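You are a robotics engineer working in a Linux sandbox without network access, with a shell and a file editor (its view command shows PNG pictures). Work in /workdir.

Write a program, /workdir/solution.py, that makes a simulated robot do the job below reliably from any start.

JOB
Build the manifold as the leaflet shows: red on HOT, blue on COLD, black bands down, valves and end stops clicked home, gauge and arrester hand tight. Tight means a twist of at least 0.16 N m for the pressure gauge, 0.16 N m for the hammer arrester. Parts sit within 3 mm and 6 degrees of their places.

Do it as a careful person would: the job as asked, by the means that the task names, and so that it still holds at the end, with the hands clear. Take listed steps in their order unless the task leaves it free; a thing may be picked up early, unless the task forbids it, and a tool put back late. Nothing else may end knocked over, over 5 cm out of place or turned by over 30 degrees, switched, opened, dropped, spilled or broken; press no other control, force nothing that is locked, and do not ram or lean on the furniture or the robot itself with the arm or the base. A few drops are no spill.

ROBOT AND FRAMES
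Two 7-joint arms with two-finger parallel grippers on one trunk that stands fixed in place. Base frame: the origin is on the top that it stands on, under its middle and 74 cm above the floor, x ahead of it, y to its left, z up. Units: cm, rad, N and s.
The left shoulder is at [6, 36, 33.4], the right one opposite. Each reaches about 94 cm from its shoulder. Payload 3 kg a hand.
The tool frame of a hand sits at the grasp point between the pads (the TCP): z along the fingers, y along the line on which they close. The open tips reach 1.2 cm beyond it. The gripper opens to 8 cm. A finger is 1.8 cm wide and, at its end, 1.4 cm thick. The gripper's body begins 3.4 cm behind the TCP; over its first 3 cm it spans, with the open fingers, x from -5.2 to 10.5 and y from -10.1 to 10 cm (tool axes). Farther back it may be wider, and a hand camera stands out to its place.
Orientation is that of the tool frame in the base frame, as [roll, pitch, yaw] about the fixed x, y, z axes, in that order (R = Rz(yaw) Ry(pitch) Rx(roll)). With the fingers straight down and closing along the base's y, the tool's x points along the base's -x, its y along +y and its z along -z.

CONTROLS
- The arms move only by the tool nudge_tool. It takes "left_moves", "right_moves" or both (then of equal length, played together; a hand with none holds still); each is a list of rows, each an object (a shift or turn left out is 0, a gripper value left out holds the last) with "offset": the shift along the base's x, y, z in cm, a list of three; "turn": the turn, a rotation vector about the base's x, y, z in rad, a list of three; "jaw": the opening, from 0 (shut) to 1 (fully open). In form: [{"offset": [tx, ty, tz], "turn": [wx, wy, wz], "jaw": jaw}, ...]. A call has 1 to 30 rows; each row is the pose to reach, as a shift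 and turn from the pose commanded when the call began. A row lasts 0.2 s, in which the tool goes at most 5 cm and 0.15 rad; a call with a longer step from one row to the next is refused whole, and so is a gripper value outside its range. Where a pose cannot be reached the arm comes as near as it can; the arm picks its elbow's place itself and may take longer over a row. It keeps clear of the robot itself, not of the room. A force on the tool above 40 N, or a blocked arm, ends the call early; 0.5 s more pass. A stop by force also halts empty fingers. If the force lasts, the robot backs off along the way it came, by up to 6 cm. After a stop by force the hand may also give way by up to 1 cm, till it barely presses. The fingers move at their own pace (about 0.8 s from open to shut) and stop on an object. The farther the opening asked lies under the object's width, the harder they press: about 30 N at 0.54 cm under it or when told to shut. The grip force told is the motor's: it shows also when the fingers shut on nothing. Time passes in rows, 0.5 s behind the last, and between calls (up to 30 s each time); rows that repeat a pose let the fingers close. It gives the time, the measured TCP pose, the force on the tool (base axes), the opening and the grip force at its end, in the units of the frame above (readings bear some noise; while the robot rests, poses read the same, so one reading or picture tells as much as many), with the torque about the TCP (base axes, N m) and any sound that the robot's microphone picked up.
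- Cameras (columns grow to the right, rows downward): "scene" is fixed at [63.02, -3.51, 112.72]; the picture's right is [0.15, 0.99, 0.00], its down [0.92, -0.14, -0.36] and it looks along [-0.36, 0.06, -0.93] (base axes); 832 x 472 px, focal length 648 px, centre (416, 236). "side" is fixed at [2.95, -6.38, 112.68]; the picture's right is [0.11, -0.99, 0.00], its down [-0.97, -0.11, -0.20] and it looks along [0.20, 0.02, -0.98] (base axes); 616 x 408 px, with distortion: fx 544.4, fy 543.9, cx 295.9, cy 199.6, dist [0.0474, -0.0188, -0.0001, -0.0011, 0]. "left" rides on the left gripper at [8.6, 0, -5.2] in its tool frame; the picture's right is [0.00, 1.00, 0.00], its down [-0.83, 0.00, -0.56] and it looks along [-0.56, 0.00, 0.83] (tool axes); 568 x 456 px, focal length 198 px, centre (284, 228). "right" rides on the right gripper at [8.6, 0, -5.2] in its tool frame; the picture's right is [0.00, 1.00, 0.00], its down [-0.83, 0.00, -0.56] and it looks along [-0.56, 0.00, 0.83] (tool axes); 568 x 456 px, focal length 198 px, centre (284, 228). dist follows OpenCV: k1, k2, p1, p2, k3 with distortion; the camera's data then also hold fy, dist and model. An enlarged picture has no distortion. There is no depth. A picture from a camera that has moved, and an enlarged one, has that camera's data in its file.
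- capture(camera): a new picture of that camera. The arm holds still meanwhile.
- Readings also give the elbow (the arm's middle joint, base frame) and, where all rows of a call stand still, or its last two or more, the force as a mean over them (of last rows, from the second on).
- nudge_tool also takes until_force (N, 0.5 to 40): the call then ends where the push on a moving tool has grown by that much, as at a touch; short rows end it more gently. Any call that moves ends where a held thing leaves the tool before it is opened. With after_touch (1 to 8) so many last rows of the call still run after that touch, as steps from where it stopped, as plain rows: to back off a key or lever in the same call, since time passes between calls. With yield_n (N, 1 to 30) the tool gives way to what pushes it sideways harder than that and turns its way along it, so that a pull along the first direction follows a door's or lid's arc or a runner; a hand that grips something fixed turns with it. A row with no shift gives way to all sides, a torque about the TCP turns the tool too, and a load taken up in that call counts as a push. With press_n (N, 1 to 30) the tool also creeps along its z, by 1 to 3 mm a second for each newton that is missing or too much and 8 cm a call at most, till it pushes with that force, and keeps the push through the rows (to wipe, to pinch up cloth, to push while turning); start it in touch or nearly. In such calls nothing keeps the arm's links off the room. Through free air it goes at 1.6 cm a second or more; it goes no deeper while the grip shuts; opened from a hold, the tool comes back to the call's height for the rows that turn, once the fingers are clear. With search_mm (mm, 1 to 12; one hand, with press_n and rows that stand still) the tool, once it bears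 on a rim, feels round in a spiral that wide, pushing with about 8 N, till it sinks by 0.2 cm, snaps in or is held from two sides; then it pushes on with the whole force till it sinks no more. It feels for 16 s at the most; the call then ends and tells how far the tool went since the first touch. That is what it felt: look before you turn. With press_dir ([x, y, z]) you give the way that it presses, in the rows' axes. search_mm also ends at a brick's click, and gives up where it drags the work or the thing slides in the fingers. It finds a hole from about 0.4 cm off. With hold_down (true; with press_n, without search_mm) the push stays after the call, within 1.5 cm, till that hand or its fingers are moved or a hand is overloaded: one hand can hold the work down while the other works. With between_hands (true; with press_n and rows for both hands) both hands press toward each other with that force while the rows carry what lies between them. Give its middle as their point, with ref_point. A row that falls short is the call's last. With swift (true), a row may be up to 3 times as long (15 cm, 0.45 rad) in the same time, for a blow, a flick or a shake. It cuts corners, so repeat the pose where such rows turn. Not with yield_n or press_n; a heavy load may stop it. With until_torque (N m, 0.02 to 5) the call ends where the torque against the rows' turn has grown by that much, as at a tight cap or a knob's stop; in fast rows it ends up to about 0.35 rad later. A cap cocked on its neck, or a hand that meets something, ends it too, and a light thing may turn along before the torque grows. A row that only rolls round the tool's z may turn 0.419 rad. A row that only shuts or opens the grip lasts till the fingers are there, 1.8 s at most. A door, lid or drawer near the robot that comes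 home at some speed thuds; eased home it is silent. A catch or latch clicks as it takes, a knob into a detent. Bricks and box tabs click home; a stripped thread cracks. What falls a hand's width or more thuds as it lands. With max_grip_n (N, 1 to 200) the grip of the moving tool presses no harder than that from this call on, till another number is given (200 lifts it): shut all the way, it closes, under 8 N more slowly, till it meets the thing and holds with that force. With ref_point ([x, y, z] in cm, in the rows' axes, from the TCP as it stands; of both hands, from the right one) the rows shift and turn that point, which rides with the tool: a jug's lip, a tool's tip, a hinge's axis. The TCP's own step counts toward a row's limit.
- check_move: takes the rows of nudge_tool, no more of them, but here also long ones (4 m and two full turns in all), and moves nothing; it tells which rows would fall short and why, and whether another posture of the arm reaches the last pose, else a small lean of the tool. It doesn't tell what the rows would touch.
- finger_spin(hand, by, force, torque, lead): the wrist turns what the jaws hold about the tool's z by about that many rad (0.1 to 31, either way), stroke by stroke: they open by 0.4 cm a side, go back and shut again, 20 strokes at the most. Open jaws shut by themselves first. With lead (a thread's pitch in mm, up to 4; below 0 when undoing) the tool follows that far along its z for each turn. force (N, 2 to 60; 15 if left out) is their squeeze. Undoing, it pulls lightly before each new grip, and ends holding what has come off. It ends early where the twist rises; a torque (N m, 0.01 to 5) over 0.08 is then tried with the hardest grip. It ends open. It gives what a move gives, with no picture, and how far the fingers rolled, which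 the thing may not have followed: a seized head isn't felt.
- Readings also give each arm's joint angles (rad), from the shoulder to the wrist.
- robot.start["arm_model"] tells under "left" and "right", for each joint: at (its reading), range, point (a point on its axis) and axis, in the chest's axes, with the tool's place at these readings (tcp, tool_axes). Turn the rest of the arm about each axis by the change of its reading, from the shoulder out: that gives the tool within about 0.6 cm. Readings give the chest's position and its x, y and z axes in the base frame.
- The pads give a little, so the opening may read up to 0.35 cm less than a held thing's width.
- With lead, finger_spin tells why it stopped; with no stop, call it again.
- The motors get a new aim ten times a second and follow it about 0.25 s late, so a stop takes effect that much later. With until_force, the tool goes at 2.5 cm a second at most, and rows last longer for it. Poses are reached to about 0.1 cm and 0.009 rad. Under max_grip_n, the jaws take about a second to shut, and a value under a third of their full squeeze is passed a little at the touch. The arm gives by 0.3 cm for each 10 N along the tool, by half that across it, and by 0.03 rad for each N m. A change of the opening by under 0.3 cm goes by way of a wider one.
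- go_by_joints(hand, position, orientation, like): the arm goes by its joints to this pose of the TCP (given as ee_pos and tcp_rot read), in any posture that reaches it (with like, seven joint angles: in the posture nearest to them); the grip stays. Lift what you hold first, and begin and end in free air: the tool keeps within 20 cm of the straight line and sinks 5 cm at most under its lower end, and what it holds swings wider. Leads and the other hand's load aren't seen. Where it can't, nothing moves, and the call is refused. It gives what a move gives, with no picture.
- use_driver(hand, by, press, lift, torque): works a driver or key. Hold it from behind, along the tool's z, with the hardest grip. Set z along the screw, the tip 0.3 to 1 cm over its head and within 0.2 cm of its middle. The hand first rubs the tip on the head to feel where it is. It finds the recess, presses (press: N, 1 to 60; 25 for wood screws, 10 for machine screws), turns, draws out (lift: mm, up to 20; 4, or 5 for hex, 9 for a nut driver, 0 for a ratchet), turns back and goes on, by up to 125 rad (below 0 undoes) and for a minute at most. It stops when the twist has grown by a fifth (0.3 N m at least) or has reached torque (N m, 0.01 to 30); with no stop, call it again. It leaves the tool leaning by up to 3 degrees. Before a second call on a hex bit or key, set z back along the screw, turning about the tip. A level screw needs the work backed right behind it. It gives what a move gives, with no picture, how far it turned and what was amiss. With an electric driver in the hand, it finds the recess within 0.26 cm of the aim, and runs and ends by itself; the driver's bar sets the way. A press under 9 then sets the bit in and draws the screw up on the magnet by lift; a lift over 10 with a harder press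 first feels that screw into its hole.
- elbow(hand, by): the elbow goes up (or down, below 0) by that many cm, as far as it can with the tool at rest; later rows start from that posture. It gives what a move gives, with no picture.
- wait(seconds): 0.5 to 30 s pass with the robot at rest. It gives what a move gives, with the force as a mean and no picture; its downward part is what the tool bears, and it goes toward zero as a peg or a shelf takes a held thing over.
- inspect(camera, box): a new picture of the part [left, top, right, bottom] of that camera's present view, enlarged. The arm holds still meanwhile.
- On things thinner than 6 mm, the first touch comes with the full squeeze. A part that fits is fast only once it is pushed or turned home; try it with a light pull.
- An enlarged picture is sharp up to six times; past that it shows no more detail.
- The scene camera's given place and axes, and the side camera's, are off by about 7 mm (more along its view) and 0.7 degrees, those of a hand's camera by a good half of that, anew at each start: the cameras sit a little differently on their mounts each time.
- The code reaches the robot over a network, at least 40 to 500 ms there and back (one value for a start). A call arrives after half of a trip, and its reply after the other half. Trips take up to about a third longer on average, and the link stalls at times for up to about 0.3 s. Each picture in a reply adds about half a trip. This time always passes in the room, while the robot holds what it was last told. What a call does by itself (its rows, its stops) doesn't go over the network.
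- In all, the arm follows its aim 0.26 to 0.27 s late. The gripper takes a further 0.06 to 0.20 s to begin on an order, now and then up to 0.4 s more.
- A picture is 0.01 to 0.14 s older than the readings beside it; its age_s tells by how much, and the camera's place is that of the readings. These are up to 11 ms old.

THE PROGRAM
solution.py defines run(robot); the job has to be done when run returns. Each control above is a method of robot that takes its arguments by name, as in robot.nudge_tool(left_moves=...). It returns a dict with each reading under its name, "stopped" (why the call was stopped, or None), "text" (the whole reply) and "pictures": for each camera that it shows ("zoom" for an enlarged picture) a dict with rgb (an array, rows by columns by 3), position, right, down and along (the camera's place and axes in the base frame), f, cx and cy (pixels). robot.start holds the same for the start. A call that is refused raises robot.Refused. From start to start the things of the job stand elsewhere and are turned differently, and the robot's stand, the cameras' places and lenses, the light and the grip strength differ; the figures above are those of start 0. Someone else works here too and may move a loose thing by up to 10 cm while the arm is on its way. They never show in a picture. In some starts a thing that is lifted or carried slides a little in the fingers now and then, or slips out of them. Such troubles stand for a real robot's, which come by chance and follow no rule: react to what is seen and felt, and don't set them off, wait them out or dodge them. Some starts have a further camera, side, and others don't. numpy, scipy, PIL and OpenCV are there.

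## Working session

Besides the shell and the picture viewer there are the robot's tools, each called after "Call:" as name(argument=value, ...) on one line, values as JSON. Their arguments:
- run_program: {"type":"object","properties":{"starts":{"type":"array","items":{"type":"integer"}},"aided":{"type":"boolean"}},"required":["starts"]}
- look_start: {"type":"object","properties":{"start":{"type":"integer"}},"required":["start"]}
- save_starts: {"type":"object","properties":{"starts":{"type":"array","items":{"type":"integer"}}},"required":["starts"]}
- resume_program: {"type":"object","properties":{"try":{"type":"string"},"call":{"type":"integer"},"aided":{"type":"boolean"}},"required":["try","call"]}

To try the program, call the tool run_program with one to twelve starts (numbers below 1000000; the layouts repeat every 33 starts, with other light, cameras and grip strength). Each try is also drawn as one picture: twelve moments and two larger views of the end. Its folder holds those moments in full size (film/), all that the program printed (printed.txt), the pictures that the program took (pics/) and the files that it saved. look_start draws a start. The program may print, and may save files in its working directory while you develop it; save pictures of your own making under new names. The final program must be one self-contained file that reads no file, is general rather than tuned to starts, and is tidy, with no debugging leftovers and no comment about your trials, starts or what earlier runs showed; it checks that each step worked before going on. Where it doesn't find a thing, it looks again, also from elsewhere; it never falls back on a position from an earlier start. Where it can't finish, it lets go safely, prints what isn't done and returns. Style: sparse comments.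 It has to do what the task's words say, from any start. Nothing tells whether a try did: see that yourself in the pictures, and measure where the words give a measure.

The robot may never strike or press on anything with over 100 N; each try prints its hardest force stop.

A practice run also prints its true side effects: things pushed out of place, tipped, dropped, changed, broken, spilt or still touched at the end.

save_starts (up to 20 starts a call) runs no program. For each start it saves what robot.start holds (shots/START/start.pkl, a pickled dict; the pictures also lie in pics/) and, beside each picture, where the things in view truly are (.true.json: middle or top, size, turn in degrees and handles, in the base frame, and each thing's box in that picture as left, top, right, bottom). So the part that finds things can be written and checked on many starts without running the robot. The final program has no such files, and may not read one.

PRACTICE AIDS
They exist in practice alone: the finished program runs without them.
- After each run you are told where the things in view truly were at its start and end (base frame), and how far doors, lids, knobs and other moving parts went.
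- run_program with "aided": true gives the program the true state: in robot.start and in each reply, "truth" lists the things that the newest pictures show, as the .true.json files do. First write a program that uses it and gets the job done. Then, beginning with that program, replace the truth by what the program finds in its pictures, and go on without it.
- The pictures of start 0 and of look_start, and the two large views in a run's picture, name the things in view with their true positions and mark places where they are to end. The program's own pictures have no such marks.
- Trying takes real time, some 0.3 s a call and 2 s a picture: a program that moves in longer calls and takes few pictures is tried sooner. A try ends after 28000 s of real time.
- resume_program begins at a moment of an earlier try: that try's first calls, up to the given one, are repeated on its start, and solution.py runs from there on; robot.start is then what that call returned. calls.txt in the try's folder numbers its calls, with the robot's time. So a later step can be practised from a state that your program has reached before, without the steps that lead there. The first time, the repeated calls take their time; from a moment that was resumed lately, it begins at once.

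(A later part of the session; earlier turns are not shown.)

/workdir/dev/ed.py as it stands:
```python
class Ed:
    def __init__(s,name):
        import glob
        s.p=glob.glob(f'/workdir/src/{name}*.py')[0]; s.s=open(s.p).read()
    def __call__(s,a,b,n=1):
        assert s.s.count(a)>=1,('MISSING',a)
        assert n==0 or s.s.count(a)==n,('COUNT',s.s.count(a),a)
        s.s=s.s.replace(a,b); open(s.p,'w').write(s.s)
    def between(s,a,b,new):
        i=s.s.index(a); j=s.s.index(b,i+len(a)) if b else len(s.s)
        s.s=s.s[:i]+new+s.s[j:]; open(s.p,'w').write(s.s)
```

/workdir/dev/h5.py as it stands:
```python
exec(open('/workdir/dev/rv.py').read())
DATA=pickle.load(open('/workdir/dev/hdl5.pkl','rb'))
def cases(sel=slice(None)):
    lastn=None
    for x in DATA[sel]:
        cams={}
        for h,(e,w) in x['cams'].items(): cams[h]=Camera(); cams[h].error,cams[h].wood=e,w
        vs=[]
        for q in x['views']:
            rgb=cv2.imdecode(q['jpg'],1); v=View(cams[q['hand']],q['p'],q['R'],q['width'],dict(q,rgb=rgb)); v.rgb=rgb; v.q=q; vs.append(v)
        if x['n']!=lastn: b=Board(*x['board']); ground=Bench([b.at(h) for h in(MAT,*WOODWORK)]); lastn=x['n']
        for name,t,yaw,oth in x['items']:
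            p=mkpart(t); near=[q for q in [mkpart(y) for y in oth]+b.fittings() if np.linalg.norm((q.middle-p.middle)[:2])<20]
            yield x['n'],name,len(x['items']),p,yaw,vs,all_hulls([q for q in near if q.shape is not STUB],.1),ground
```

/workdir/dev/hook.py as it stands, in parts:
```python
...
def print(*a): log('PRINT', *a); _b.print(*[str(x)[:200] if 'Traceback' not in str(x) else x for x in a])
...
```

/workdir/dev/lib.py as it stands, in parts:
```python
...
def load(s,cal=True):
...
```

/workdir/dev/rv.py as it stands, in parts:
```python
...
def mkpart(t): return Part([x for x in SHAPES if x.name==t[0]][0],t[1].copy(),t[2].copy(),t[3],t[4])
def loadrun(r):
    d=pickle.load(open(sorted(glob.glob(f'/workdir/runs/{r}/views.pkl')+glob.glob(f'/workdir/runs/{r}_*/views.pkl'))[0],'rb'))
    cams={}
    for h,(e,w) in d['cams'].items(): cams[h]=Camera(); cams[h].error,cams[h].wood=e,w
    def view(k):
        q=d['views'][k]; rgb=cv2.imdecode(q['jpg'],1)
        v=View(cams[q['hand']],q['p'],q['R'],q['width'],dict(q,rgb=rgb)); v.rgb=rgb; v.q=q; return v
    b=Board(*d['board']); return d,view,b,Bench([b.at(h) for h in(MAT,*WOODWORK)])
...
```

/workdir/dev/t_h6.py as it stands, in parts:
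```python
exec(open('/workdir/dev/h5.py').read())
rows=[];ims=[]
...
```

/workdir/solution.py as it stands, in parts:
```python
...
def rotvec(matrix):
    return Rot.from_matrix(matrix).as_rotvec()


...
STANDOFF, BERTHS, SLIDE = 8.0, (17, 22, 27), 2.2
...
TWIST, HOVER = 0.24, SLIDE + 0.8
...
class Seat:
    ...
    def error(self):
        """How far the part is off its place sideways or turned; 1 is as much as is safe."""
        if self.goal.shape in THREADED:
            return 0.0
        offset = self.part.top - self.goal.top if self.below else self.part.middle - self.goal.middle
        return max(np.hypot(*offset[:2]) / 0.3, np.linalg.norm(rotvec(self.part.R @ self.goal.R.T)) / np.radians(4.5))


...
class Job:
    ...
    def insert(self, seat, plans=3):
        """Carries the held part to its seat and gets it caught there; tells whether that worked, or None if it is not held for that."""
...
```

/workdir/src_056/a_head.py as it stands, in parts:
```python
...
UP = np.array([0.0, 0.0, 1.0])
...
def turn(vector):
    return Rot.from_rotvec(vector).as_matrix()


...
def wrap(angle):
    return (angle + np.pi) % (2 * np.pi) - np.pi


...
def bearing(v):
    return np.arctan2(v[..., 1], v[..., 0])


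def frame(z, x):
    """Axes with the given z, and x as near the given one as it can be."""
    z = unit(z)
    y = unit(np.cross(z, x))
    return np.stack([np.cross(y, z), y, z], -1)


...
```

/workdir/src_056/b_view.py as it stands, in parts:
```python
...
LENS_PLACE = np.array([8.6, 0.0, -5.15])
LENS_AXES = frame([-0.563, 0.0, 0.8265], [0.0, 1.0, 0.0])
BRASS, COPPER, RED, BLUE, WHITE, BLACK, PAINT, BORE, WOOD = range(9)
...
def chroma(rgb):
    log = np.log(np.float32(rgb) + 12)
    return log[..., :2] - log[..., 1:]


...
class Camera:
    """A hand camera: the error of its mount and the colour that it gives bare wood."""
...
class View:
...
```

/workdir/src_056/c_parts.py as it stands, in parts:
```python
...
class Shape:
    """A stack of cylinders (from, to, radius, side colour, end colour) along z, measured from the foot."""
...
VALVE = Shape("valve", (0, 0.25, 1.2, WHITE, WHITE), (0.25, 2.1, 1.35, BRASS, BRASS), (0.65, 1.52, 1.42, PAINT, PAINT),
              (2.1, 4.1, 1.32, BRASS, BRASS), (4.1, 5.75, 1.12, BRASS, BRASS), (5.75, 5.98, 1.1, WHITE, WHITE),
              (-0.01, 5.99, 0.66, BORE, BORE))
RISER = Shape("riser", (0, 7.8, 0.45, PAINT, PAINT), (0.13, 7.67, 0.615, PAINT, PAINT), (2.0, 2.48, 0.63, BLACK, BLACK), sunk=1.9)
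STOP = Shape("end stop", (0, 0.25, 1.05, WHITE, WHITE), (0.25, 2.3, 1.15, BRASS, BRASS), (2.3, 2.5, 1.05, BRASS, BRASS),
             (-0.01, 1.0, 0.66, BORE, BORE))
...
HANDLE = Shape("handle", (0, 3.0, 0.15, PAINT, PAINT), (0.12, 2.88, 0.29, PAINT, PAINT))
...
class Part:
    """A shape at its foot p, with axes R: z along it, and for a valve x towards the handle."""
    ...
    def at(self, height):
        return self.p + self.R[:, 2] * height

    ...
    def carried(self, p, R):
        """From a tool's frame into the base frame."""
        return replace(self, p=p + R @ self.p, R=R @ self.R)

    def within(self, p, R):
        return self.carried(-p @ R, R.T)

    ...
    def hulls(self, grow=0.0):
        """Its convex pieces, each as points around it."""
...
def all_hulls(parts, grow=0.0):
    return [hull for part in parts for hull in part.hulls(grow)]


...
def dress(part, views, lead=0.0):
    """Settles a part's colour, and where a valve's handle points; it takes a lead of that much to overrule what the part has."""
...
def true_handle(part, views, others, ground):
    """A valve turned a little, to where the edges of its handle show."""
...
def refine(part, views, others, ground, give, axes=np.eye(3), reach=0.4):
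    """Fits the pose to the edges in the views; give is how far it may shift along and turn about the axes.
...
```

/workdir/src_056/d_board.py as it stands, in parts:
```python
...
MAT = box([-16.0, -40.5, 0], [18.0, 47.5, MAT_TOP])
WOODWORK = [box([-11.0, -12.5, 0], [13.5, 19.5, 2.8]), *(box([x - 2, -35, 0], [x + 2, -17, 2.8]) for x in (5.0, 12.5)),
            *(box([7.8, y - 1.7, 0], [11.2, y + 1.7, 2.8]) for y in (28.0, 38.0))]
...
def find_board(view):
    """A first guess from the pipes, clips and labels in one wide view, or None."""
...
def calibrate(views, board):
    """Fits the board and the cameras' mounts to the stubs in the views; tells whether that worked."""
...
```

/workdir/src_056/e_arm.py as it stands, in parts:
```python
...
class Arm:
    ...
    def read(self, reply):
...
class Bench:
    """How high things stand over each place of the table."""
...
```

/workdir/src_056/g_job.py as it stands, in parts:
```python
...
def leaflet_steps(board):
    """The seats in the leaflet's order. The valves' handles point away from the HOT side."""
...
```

View /tmp/h7.png

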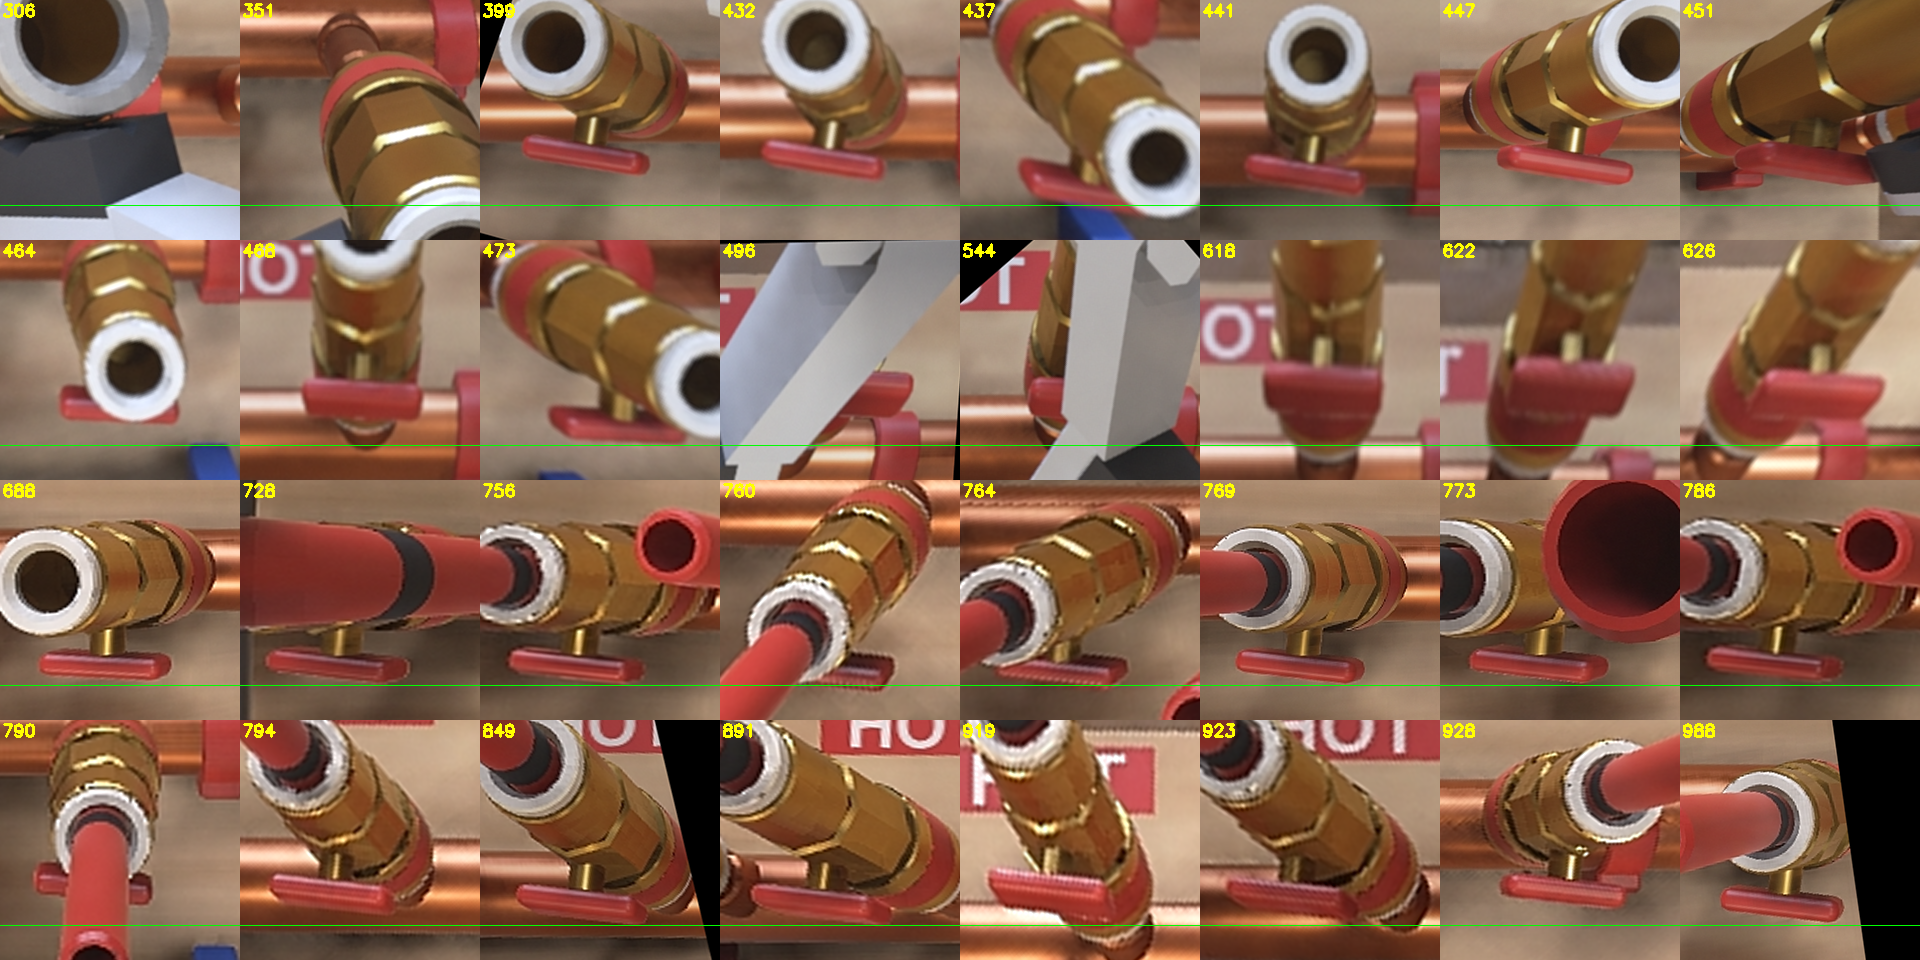

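```bash
cd /workdir && ls runs/057_start1000/pics | sort -n | grep png | head -20 | tr '\n' ' ' && cat > dev/replay.py <<'E'
exec(open('/workdir/dev/lib.py').read())
import json
from PIL import Image
def num(f): return int(os.path.basename(f).split('_')[0])
def pview(f,cam):
    j=json.load(open(f[:-4]+'.json')); A=np.array([j['right'],j['down'],j['along']]).T
    A=Rot.from_matrix(A).as_matrix(); R=A@LENS_AXES.T; p=np.array(j['position'])-R@LENS_PLACE
    v=View(cam,p,R,8,dict(j,rgb=np.array(Image.open(f).convert('RGB')))); v.n=num(f); return v
def setup(run):
    fs=sorted([f for f in glob.glob(f'/workdir/runs/{run}/pics/*.png') if num(f)>0],key=num)
    cams={h:Camera() for h in('left','right')}
    vs=[pview(f,cams[f.split('_')[-1][:-4]]) for f in fs[:11]]
    vs[0].camera.wood=np.median(chroma(vs[0].rgb[60:260,140:420]).reshape(-1,2),0)
    b=find_board(vs[0]); assert calibrate(vs[1:],b)
    return fs,cams,b,Bench([b.at(h) for h in(MAT,*WOODWORK)])
def triplets(fs,b):
    out=[];cur=[]
    for f in fs[23:]:
        j=json.load(open(f[:-4]+'.json'))
        if 'zoom' in f and j['f']<620 and j['position'][2]>26 and np.linalg.norm((j['position']-b.p)[:2])<30 and (not cur or num(f)-num(cur[-1])<12): cur.append(f)
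        else:
            if len(cur)>=3: out.append(cur[:3])
            cur=[f] if 'zoom' in f and j['f']<620 and j['position'][2]>26 else []
    if len(cur)>=3: out.append(cur[:3])
    return out
E
cat > dev/t_h8.py <<'E'
exec(open('/workdir/dev/replay.py').read())
for run in sys.argv[1:]:
    fs,cams,b,g=setup(run); steps=leaflet_steps(b); seats=[s for st in steps for s in st]; print(run,b.p,b.yaw)
    for tr in triplets(fs,b):
        best=None
        for h in cams:
            vs=[pview(f,cams[h]) for f in tr]
            m=sum(refine(s.goal,vs,[],g,(0.2,0.2,0.5,0.05,0.05,0.01)).match for s in steps[1][:2]+steps[2][:1])
            if best is None or m>best[0]: best=(m,h,vs)
        _,h,vs=best; there=[s.goal for s in seats if refine(s.goal,vs,[],g,(0.2,0.2,0.2,0.03,0.03,0.01)).match>(.42 if s.goal.shape is not RISER else .3)]
        out=[]
        for s in steps[1]+steps[2]:
            o=all_hulls([q for q in there if q is not s.goal],.1)
            fit=refine(s.goal,vs,o,g,(0.2,0.2,0.5,0.05,0.05,0.01))
            if fit.match<.4: out.append('    .  '); continue
            fit=true_handle(dress(fit,vs),vs,o,g); out.append('%6.1f '%np.degrees(wrap(bearing(fit.R[:,0])-np.pi)))
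        print(' %4d %s'%(vs[0].n,h[0]),''.join(out),[sum(q.shape is x for q in there) for x in (VALVE,RISER,STOP)],flush=True)
E
(OMP_NUM_THREADS=1 python3 dev/t_h8.py 057_start{1000,992,999,1004,1006,991} > /tmp/h8a.txt 2>&1 &) ; OMP_NUM_THREADS=1 timeout 400 python3 dev/t_h8.py 057_start{994,995,997,998,1001,1005} > /tmp/h8b.txt 2>&1; sleep 5; cat /tmp/h8a.txt /tmp/h8b.txt
```

```text
000_left.png 000_right.png 000_scene.png 000_side.png 013_left.png 017_left.png 022_left.png 028_left.png 032_left.png 037_left.png 048_right.png 053_right.png 059_right.png 063_right.png 068_right.png 074_zoom.png 080_zoom.png 086_zoom.png 091_zoom.png 095_zoom.png 057_start1000 [32.559 -1.431  0.   ] -0.0016860714393802012
  276 r     .      .      .      .      .      .   [0, 0, 0]
  432 l   -1.3   -9.6    0.1     .      .      .   [3, 1, 0]
  464 l   -2.3   -3.9   -2.8     .      .      .   [3, 0, 0]
  618 l   -0.4   -2.1    2.6    1.0   -1.5    1.9  [6, 1, 0]
  756 r   -3.0   -6.5   -1.8    2.2    0.0    0.5  [6, 3, 0]
  786 r   -2.3   -7.5   -1.5    0.5   -1.8 -122.9  [6, 3, 0]
  919 r   -2.8   -5.6   -0.1    0.3   -1.6   -0.6  [6, 6, 0]
 1193 r   -3.2   -6.0    1.0   -0.9   -2.5   -0.3  [6, 6, 6]
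057_start992 [37.623 -1.426  0.   ] 0.0004888350220278466
  259 r     .      .      .      .      .      .   [0, 0, 0]
  311 l     .      .      .      .      .      .   [0, 0, 0]
  499 l   -1.2   -0.3    3.4     .      .      .   [3, 1, 0]
  537 l   -0.5    0.0    0.5     .      .      .   [3, 0, 0]
  686 l   -1.3   -0.2    0.8   -3.2   -2.3    1.0  [6, 0, 0]
  823 r   -1.9    0.1    1.2   -5.4   -1.2   -0.2  [6, 3, 0]
  947 r   -2.2    0.3    1.7   -4.2   -1.0   -0.6  [6, 6, 0]
 1192 r   -1.2    0.8    3.5  -65.4   -3.0    0.4  [6, 6, 6]
057_start999 [32.406 -1.538  0.   ] 0.005104992803675194
  317 l     .      .      .      .      .      .   [0, 0, 0]
  364 l     .      .      .      .      .      .   [0, 0, 0]
  515 l   -3.4   -2.2   -0.2     .      .      .   [3, 0, 0]
  549 l    1.3   -2.6    0.3     .      .      .   [3, 0, 0]
  712 l    0.8   -2.9    2.5    1.8   -0.3   10.1  [6, 1, 0]
  741 l   -1.2   -2.4    0.8    1.7   -1.1    2.2  [6, 0, 1]
  867 l   -0.6   -4.2   -1.4    1.3   -1.1    1.7  [6, 3, 1]
 1004 r   -0.4   -2.8   -1.3    0.3   -1.4    0.7  [6, 6, 0]
 1250 r   -0.9   -2.9   -2.1    0.1   -1.0    2.4  [6, 6, 6]
057_start1004 [37.536 -1.359  0.   ] 0.001020385142136416
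  318 r     .      .      .      .      .      .   [0, 0, 0]
  466 r   -0.5   -0.0   -1.0     .      .      .   [3, 0, 0]
  625 r   -3.3    2.6    0.5   -3.1   -1.1    3.5  [6, 0, 1]
  665 l   -2.1   -0.7   -3.1   -3.2    0.2   -0.3  [6, 2, 1]
  801 l   -2.4    0.2   -1.2   -3.2   -0.8    1.4  [6, 3, 0]
  928 r   -2.6    1.4   -0.4   -3.8    0.2    0.8  [6, 6, 0]
 1171 l   -2.5    1.9   -1.3 -102.1   -1.4    2.0  [6, 6, 6]
057_start1006 [37.445 -6.473  0.   ] 0.002322857973630306
  277 r     .      .      .      .      .      .   [0, 0, 0]
  439 l    3.7    1.1   -1.3     .      .      .   [3, 0, 0]
  595 l    2.6   -0.3   -1.2   -0.7    0.7   -0.3  [6, 0, 0]
  732 r    3.0    0.2   -0.4    0.6   -0.6   -0.5  [6, 3, 0]
  859 r    3.8    0.8   -1.6    1.1   -0.3    0.4  [6, 6, 0]
 1099 r    3.6    1.4    0.4   -0.7   -2.0    0.0  [5, 6, 6]
057_start991 [32.432 -1.576  0.   ] 0.002367525410558057
  285 l     .      .      .      .      .      .   [0, 0, 0]
  439 l   -1.1    2.7   -0.3     .      .      .   [3, 0, 0]
  593 l   -1.4    4.1   -0.6    1.7   -1.9    1.6  [6, 0, 0]
  723 r   -0.5    2.5   -2.0   -0.4   -0.9 -108.3  [6, 4, 0]
  849 r   -2.0    4.2    0.7   -1.3   -1.9    0.1  [6, 6, 0]
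 1089 r   -1.2    3.3   -0.9   -1.4   -1.5    1.8  [6, 6, 6]
057_start994 [37.397 -1.61   0.   ] 0.003125268066939736
  273 r     .      .      .      .      .      .   [0, 0, 0]
  418 l    0.5   -5.6     .      .      .      .   [2, 0, 0]
  482 l    1.7   -6.9   -0.4     .      .      .   [3, 0, 1]
  513 l    0.4   -2.8    1.1     .      .      .   [3, 0, 0]
  671 l    0.9   -2.0    0.3    1.7   -0.5    1.5  [6, 2, 0]
  809 r   -1.2   -2.8   -0.2    1.9    0.2    0.5  [6, 3, 0]
  936 r    2.3   -1.1    0.9   -2.5   -1.4    0.3  [6, 6, 0]
  969 r    0.8   86.7    3.6    0.1   -1.1    1.5  [6, 6, 0]
 1006 r    1.9   -1.8    1.5    0.4   -0.7   -0.2  [6, 6, 0]
 1355 r -111.7  118.8    1.6   -1.6   -1.1    0.2  [6, 6, 6]
057_start995 [32.433 -1.543  0.   ] 0.004421397389389734
  287 l     .      .      .      .      .      .   [0, 0, 0]
  450 l    1.7   -1.1    1.3     .      .      .   [3, 0, 0]
  641 l    0.3   -3.2   -1.0    0.6    0.6    1.7  [6, 1, 0]
  779 r   -0.4   -2.2   -2.0    1.1   -0.1 -122.5  [6, 3, 0]
  908 r   -1.9   -2.5   -0.9    0.5   -0.7    1.2  [6, 6, 0]
 1290 r  -94.5   -1.2   -1.2   -0.2   -0.9    1.9  [6, 6, 6]
057_start997 [32.568 -1.453  0.   ] -0.0014981910780628176
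  291 r     .      .      .      .      .      .   [0, 0, 0]
  457 l   -0.2   -0.2    0.1     .      .      .   [3, 1, 0]
  623 l    3.1   -1.1   -1.4    1.9   -0.5    0.2  [6, 1, 0]
  758 r   -0.1   -2.9   -1.2    0.2   -0.4    0.7  [6, 3, 0]
  888 r    0.3   -1.8    0.1   -0.1   -0.8    0.5  [6, 6, 0]
 1142 r    0.1   -3.4   -2.4    0.4   -1.4    1.1  [6, 6, 6]
057_start998 [37.567 -1.384  0.   ] -0.0016095187474692756
  291 l     .      .      .      .      .      .   [0, 0, 0]
  459 l   -1.1   -1.1    1.9     .      .      .   [3, 0, 0]
  615 l   -0.8   -1.6    6.5   -1.3   -1.5   -2.2  [6, 0, 0]
  753 r  -29.7   -2.6   -0.5   -0.3   44.6   -1.0  [6, 3, 0]
  896 r   -3.9    1.5    0.7   -1.9   -2.3   -2.1  [6, 6, 0]
 1150 r   -6.3   -5.3   -0.9     .    -3.1   -3.3  [4, 6, 6]
 1180 r   -2.3   -2.7   -1.8   -3.4   -1.0   -2.0  [5, 6, 6]
057_start1001 [32.518 -1.582  0.   ] -0.0027322312571907864
  290 r     .      .      .      .      .      .   [0, 0, 0]
  458 l   -0.2   -1.0    0.5     .      .      .   [3, 1, 0]
  629 l   42.2    0.3    0.1    0.7   -2.5    2.4  [6, 0, 0]
  771 r   -2.2    0.2   -1.6   -1.8   -1.3 -109.2  [6, 4, 0]
  905 r   -1.1   -1.1   -1.1   -1.6   -1.9    1.4  [6, 6, 0]
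  936 r   -1.0   -0.4   -0.5   -0.8   -1.7    2.0  [6, 6, 0]
 1205 r   -0.5    0.9    1.0   -0.8   -1.3    3.4  [6, 6, 6]
057_start1005 [32.42  -1.514  0.   ] 0.0040123083637321946
  282 r     .      .      .      .      .      .   [0, 0, 0]
  437 l   -3.9    0.2    0.0     .      .      .   [3, 2, 0]
  467 l    0.9    0.1    0.0     .      .      .   [3, 0, 0]
  626 l    1.5    2.6    0.8    1.3   -0.5   -0.0  [6, 0, 0]
  751 r    0.5    1.0   -1.1   -0.4   -1.4 -110.5  [6, 4, 0]
  881 r    0.5    2.2    0.5   -0.4   -0.2   -0.9  [6, 6, 0]
 1132 r   -1.5     .     2.2   -1.3   -2.7   -0.3  [6, 6, 6]
```

```bash
cd /workdir && cat > dev/t_h9.py <<'E'
exec(open('/workdir/dev/h5.py').read())
def mk(r,e=.15,c=.12,L=3.0): return Shape("handle",(0,L,e,PAINT,PAINT),(c,L-c,r,PAINT,PAINT))
def th(part,views,others,ground,H=HANDLE,x=2.2,own=False,w=.8,give=(0.15,0.3,0.03,0.01,0.01,0.15),n=2):
    for _ in range(n):
        guess=Part(H,np.array([x,-H.length/2,3.12]),frame([0,1,0],UP)).carried(part.p,part.R)
        h=refine(guess,views,others+(part.hulls(.05)[4:6] if own else []),ground,give,part.R,0.3).within(part.p,part.R)
        a,b=bearing(h.middle),bearing(h.R[:,2])-np.pi/2; base=bearing(part.R[:,0])
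        if h.match>.3: part=replace(part,R=part.R@turn(UP*(w*a+(1-w)*b)))
    return base+a,base+b
V={'cur':{}, 'own':dict(own=True),'r33':dict(H=mk(.33),x=2.23),'r33own':dict(H=mk(.33),x=2.23,own=True),
   'r36':dict(H=mk(.36,.2),x=2.23,own=True),'r33tight':dict(H=mk(.33),x=2.23,own=True,give=(0.05,0.3,0.03,0.01,0.01,0.15)),
   'r33L':dict(H=mk(.33,.2,.12,3.06),x=2.23,own=True),'r33z':dict(H=mk(.33),x=2.23,own=True,give=(0.15,0.3,0.1,0.01,0.01,0.15))}
names=list(V)[int(sys.argv[1])::2]; E={k:[] for k in names}
for n,name,cnt,p,yaw,vs,o,g in cases():
    if abs(wrap(yaw-np.pi))>.5: continue
    c=dress(p,vs)
    for k in names: E[k].append(np.degrees(wrap(np.array(th(c,vs,o,g,**V[k]))-yaw)))
for k in names:
    A=np.array(E[k])
    for w in (1,.8,.65,.5,0):
        e=A@[w,1-w]; print('%-9s w%.2f mean %.2f sd %.2f'%(k,w,e.mean(),e.std()),np.percentile(abs(e),[50,90,97,99,100]).round(2))
E
(OMP_NUM_THREADS=1 python3 dev/t_h9.py 0 > /tmp/a.txt 2>&1 &) ; OMP_NUM_THREADS=1 python3 dev/t_h9.py 1 > /tmp/b.txt 2>&1; sleep 8; cat /tmp/a.txt /tmp/b.txt
```

```text
cur       w1.00 mean -0.18 sd 4.90 [  0.6    1.48   2.05   3.37 102.13]
cur       w0.80 mean -0.07 sd 4.89 [  0.6    1.52   2.33   3.88 101.78]
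cur       w0.65 mean 0.01 sd 4.90 [  0.64   1.79   2.71   4.11 101.51]
cur       w0.50 mean 0.10 sd 4.94 [  0.67   2.11   3.21   4.4  101.25]
cur       w0.00 mean 0.37 sd 5.17 [  1.12   3.53   5.49   6.4  100.37]
r33       w1.00 mean -0.23 sd 4.91 [  0.55   1.45   1.98   2.42 103.  ]
r33       w0.80 mean -0.14 sd 4.88 [  0.47   1.4    1.78   2.38 102.45]
r33       w0.65 mean -0.07 sd 4.87 [  0.51   1.41   1.95   2.43 102.04]
r33       w0.50 mean -0.01 sd 4.87 [  0.57   1.57   2.28   2.82 101.63]
r33       w0.00 mean 0.21 sd 4.95 [  0.89   2.56   3.86   4.74 100.26]
r36       w1.00 mean -0.27 sd 4.85 [  0.69   1.76   2.24   2.51 100.93]
r36       w0.80 mean -0.15 sd 4.84 [  0.66   1.65   2.     2.27 100.99]
r36       w0.65 mean -0.06 sd 4.84 [  0.65   1.64   1.93   2.41 101.03]
r36       w0.50 mean 0.03 sd 4.85 [  0.66   1.66   2.17   2.6  101.07]
r36       w0.00 mean 0.32 sd 4.93 [  0.78   2.42   3.25   4.07 101.21]
r33L      w1.00 mean -0.29 sd 4.96 [  0.88   1.95   2.46   2.92 102.54]
r33L      w0.80 mean -0.18 sd 4.90 [  0.76   1.72   2.15   2.41 101.97]
r33L      w0.65 mean -0.11 sd 4.88 [  0.7    1.69   2.11   2.42 101.54]
r33L      w0.50 mean -0.03 sd 4.86 [  0.66   1.73   2.28   2.84 101.12]
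r33L      w0.00 mean 0.23 sd 4.90 [ 0.82  2.44  3.77  4.69 99.7 ]
own       w1.00 mean -0.15 sd 4.88 [  0.57   1.41   1.97   3.33 101.94]
own       w0.80 mean -0.02 sd 4.87 [  0.56   1.49   2.08   3.82 101.54]
own       w0.65 mean 0.08 sd 4.87 [  0.59   1.69   2.44   3.83 101.23]
own       w0.50 mean 0.17 sd 4.89 [  0.64   1.96   2.74   4.32 100.92]
own       w0.00 mean 0.50 sd 5.05 [ 1.04  3.27  4.68  6.11 99.91]
r33own    w1.00 mean -0.24 sd 4.92 [  0.57   1.49   1.91   2.29 103.08]
r33own    w0.80 mean -0.13 sd 4.88 [  0.51   1.46   1.76   2.3  102.41]
r33own    w0.65 mean -0.04 sd 4.86 [  0.51   1.45   1.91   2.28 101.91]
r33own    w0.50 mean 0.04 sd 4.85 [  0.53   1.58   2.15   2.58 101.41]
r33own    w0.00 mean 0.32 sd 4.87 [ 0.82  2.25  3.19  4.31 99.74]
r33tight  w1.00 mean -0.24 sd 4.87 [  0.55   1.44   1.93   2.43 102.02]
r33tight  w0.80 mean -0.12 sd 4.84 [  0.49   1.42   1.71   2.62 101.61]
r33tight  w0.65 mean -0.04 sd 4.83 [  0.51   1.32   1.86   2.78 101.31]
r33tight  w0.50 mean 0.05 sd 4.84 [  0.56   1.51   2.15   3.08 101.  ]
r33tight  w0.00 mean 0.34 sd 4.91 [ 0.89  2.29  3.47  4.71 99.99]
r33z      w1.00 mean -0.27 sd 4.91 [  0.55   1.38   1.97   2.24 103.23]
r33z      w0.80 mean -0.18 sd 4.88 [  0.51   1.41   1.79   2.09 102.57]
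r33z      w0.65 mean -0.10 sd 4.86 [  0.47   1.45   1.88   2.36 102.07]
r33z      w0.50 mean -0.03 sd 4.85 [  0.5    1.54   2.08   2.52 101.58]
r33z      w0.00 mean 0.20 sd 4.87 [ 0.77  2.29  3.16  4.09 99.93]
```

```bash
cd /workdir && grep -l "def true_handle" src/*.py; grep -l "^HANDLE =" src/*.py; grep -l "def error" src/*.py; python3 - <<'E'
import sys,glob,os; sys.path.insert(0,'dev')
from ed import Ed
def where(t): return os.path.basename([f for f in glob.glob('src/[a-y]_*.py') if t in open(f).read()][0])[:2]
Ed(where('HANDLE = Shape'))('(0.12, 2.88, 0.29, PAINT, PAINT)','(0.12, 2.88, 0.33, PAINT, PAINT)')
Ed(where('def true_handle'))('np.array([2.2, -1.5, 3.1])','np.array([2.23, -1.5, 3.12])')
e=Ed(where('def error'))
e('''    def error(self):
        """How far the part is off its place sideways or turned; 1 is as much as is safe."""''','''    def error(self, spin=4.5):
        """How far the part is off its place: sideways, tilted, or spun by a share of so many degrees; 1 is as much as is safe."""''')
e('np.linalg.norm(rotvec(self.part.R @ self.goal.R.T)) / np.radians(4.5))','np.linalg.norm(rotvec(self.part.R @ self.goal.R.T) / np.radians([4.5, 4.5, spin])))')
e('for limit in (0.8, 0.9, 1.0, np.inf, np.inf):','for limit in (0.8, 0.9, 1.0, 1.4, 1.6, np.inf):')
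e('seat.error() > limit]','seat.error(SPIN) > limit]')
e('TWIST, HOVER = 0.24, SLIDE + 0.8\n','TWIST, HOVER = 0.24, SLIDE + 0.8\nSPIN = 3.0  # degrees; a valve swivels on its stub and may turn a little more as its riser goes in\n')
E
cat src/[a-y]_*.py > solution.py && python3 -c "import solution" && diff <(cat src_056/[a-y]_*.py) solution.py; rm -rf src_058; cp -r src src_058; df -h /workdir | tail -1
```

```text
src/c_parts.py
src/c_parts.py
src/g_job.py
282c282
< HANDLE = Shape("handle", (0, 3.0, 0.15, PAINT, PAINT), (0.12, 2.88, 0.29, PAINT, PAINT))
---
> HANDLE = Shape("handle", (0, 3.0, 0.15, PAINT, PAINT), (0.12, 2.88, 0.33, PAINT, PAINT))
528c528
<         guess = Part(HANDLE, np.array([2.2, -1.5, 3.1]), frame([0, 1, 0], UP)).carried(part.p, part.R)
---
>         guess = Part(HANDLE, np.array([2.23, -1.5, 3.12]), frame([0, 1, 0], UP)).carried(part.p, part.R)
1282a1283
> SPIN = 3.0  # degrees; a valve swivels on its stub and may turn a little more as its riser goes in
1309,1310c1310,1311
<     def error(self):
<         """How far the part is off its place sideways or turned; 1 is as much as is safe."""
---
>     def error(self, spin=4.5):
>         """How far the part is off its place: sideways, tilted, or spun by a share of so many degrees; 1 is as much as is safe."""
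1314c1315
<         return max(np.hypot(*offset[:2]) / 0.3, np.linalg.norm(rotvec(self.part.R @ self.goal.R.T)) / np.radians(4.5))
---
>         return max(np.hypot(*offset[:2]) / 0.3, np.linalg.norm(rotvec(self.part.R @ self.goal.R.T) / np.radians([4.5, 4.5, spin])))
1877c1878
<             for limit in (0.8, 0.9, 1.0, np.inf, np.inf):
---
>             for limit in (0.8, 0.9, 1.0, 1.4, 1.6, np.inf):
1881c1882
<                 todo = [seat for seat in step if not seat.fast or seat.error() > limit]
---
>                 todo = [seat for seat in step if not seat.fast or seat.error(SPIN) > limit]
/dev/vda        252G  5.8G   76G   8% /
```

```bash
cd /workdir && cat > dev/t_h10.py <<'E'
exec(open('/workdir/dev/rv.py').read())
OLD=Shape("handle",(0,3.0,0.15,PAINT,PAINT),(0.12,2.88,0.29,PAINT,PAINT))
def th(part,views,ground,H,x,z):
    for _ in range(2):
        guess=Part(H,np.array([x,-1.5,z]),frame([0,1,0],UP)).carried(part.p,part.R)
        h=refine(guess,views,[],ground,(0.15,0.3,0.03,0.01,0.01,0.15),part.R,0.3).within(part.p,part.R)
        if h.match>.55: part=replace(part,R=part.R@turn(UP*(.8*bearing(h.middle)+.2*(bearing(h.R[:,2])-np.pi/2))))
    return part,h.match
R={'confirm':[],'hold':[]}
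for f in sorted(glob.glob('runs/04[78]_*/views.pkl')):
    d,view,b,g=loadrun(f.split('/')[1])
    for k,q in enumerate(d['views']):
        for t in q['notes']:
            if t[0] in R and t[1][0]=='valve':
                p=mkpart(t[1]); v=[view(k)]
                (a,ma),(c,mc)=th(p,v,g,OLD,2.2,3.1),th(p,v,g,HANDLE,2.23,3.12)
                R[t[0]].append([ma,mc,np.degrees(rotvec(a.R.T@c.R)[2]),*[np.degrees(wrap(bearing(x.R[:,0])-np.pi)) for x in (a,c)],p.p[2]])
for k,A in R.items():
    A=np.array(A); print(k,len(A),'accepted',(A[:,:2]>.55).mean(0),'mean match',A[:,:2].mean(0),'diff',np.percentile(abs(A[:,2]),[50,90,99,100]))
A=np.array(R['confirm']); B=A[(abs(A[:,3])<4)&(A[:,5]<2)&(A[:,:2].max(1)>.55)]; print(len(B),np.percentile(abs(B[:,3:5]),[50,90,100],axis=0))
E
python3 dev/t_h10.py
```

```text
confirm 325 accepted [0.818 0.837] mean match [0.789 0.804] diff [0.194 1.029 2.333 5.325]
hold 141 accepted [0.638 0.652] mean match [0.603 0.628] diff [0.249 0.995 2.111 3.159]
176 [[0.69  0.673]
 [1.496 1.317]
 [3.125 3.481]]
```

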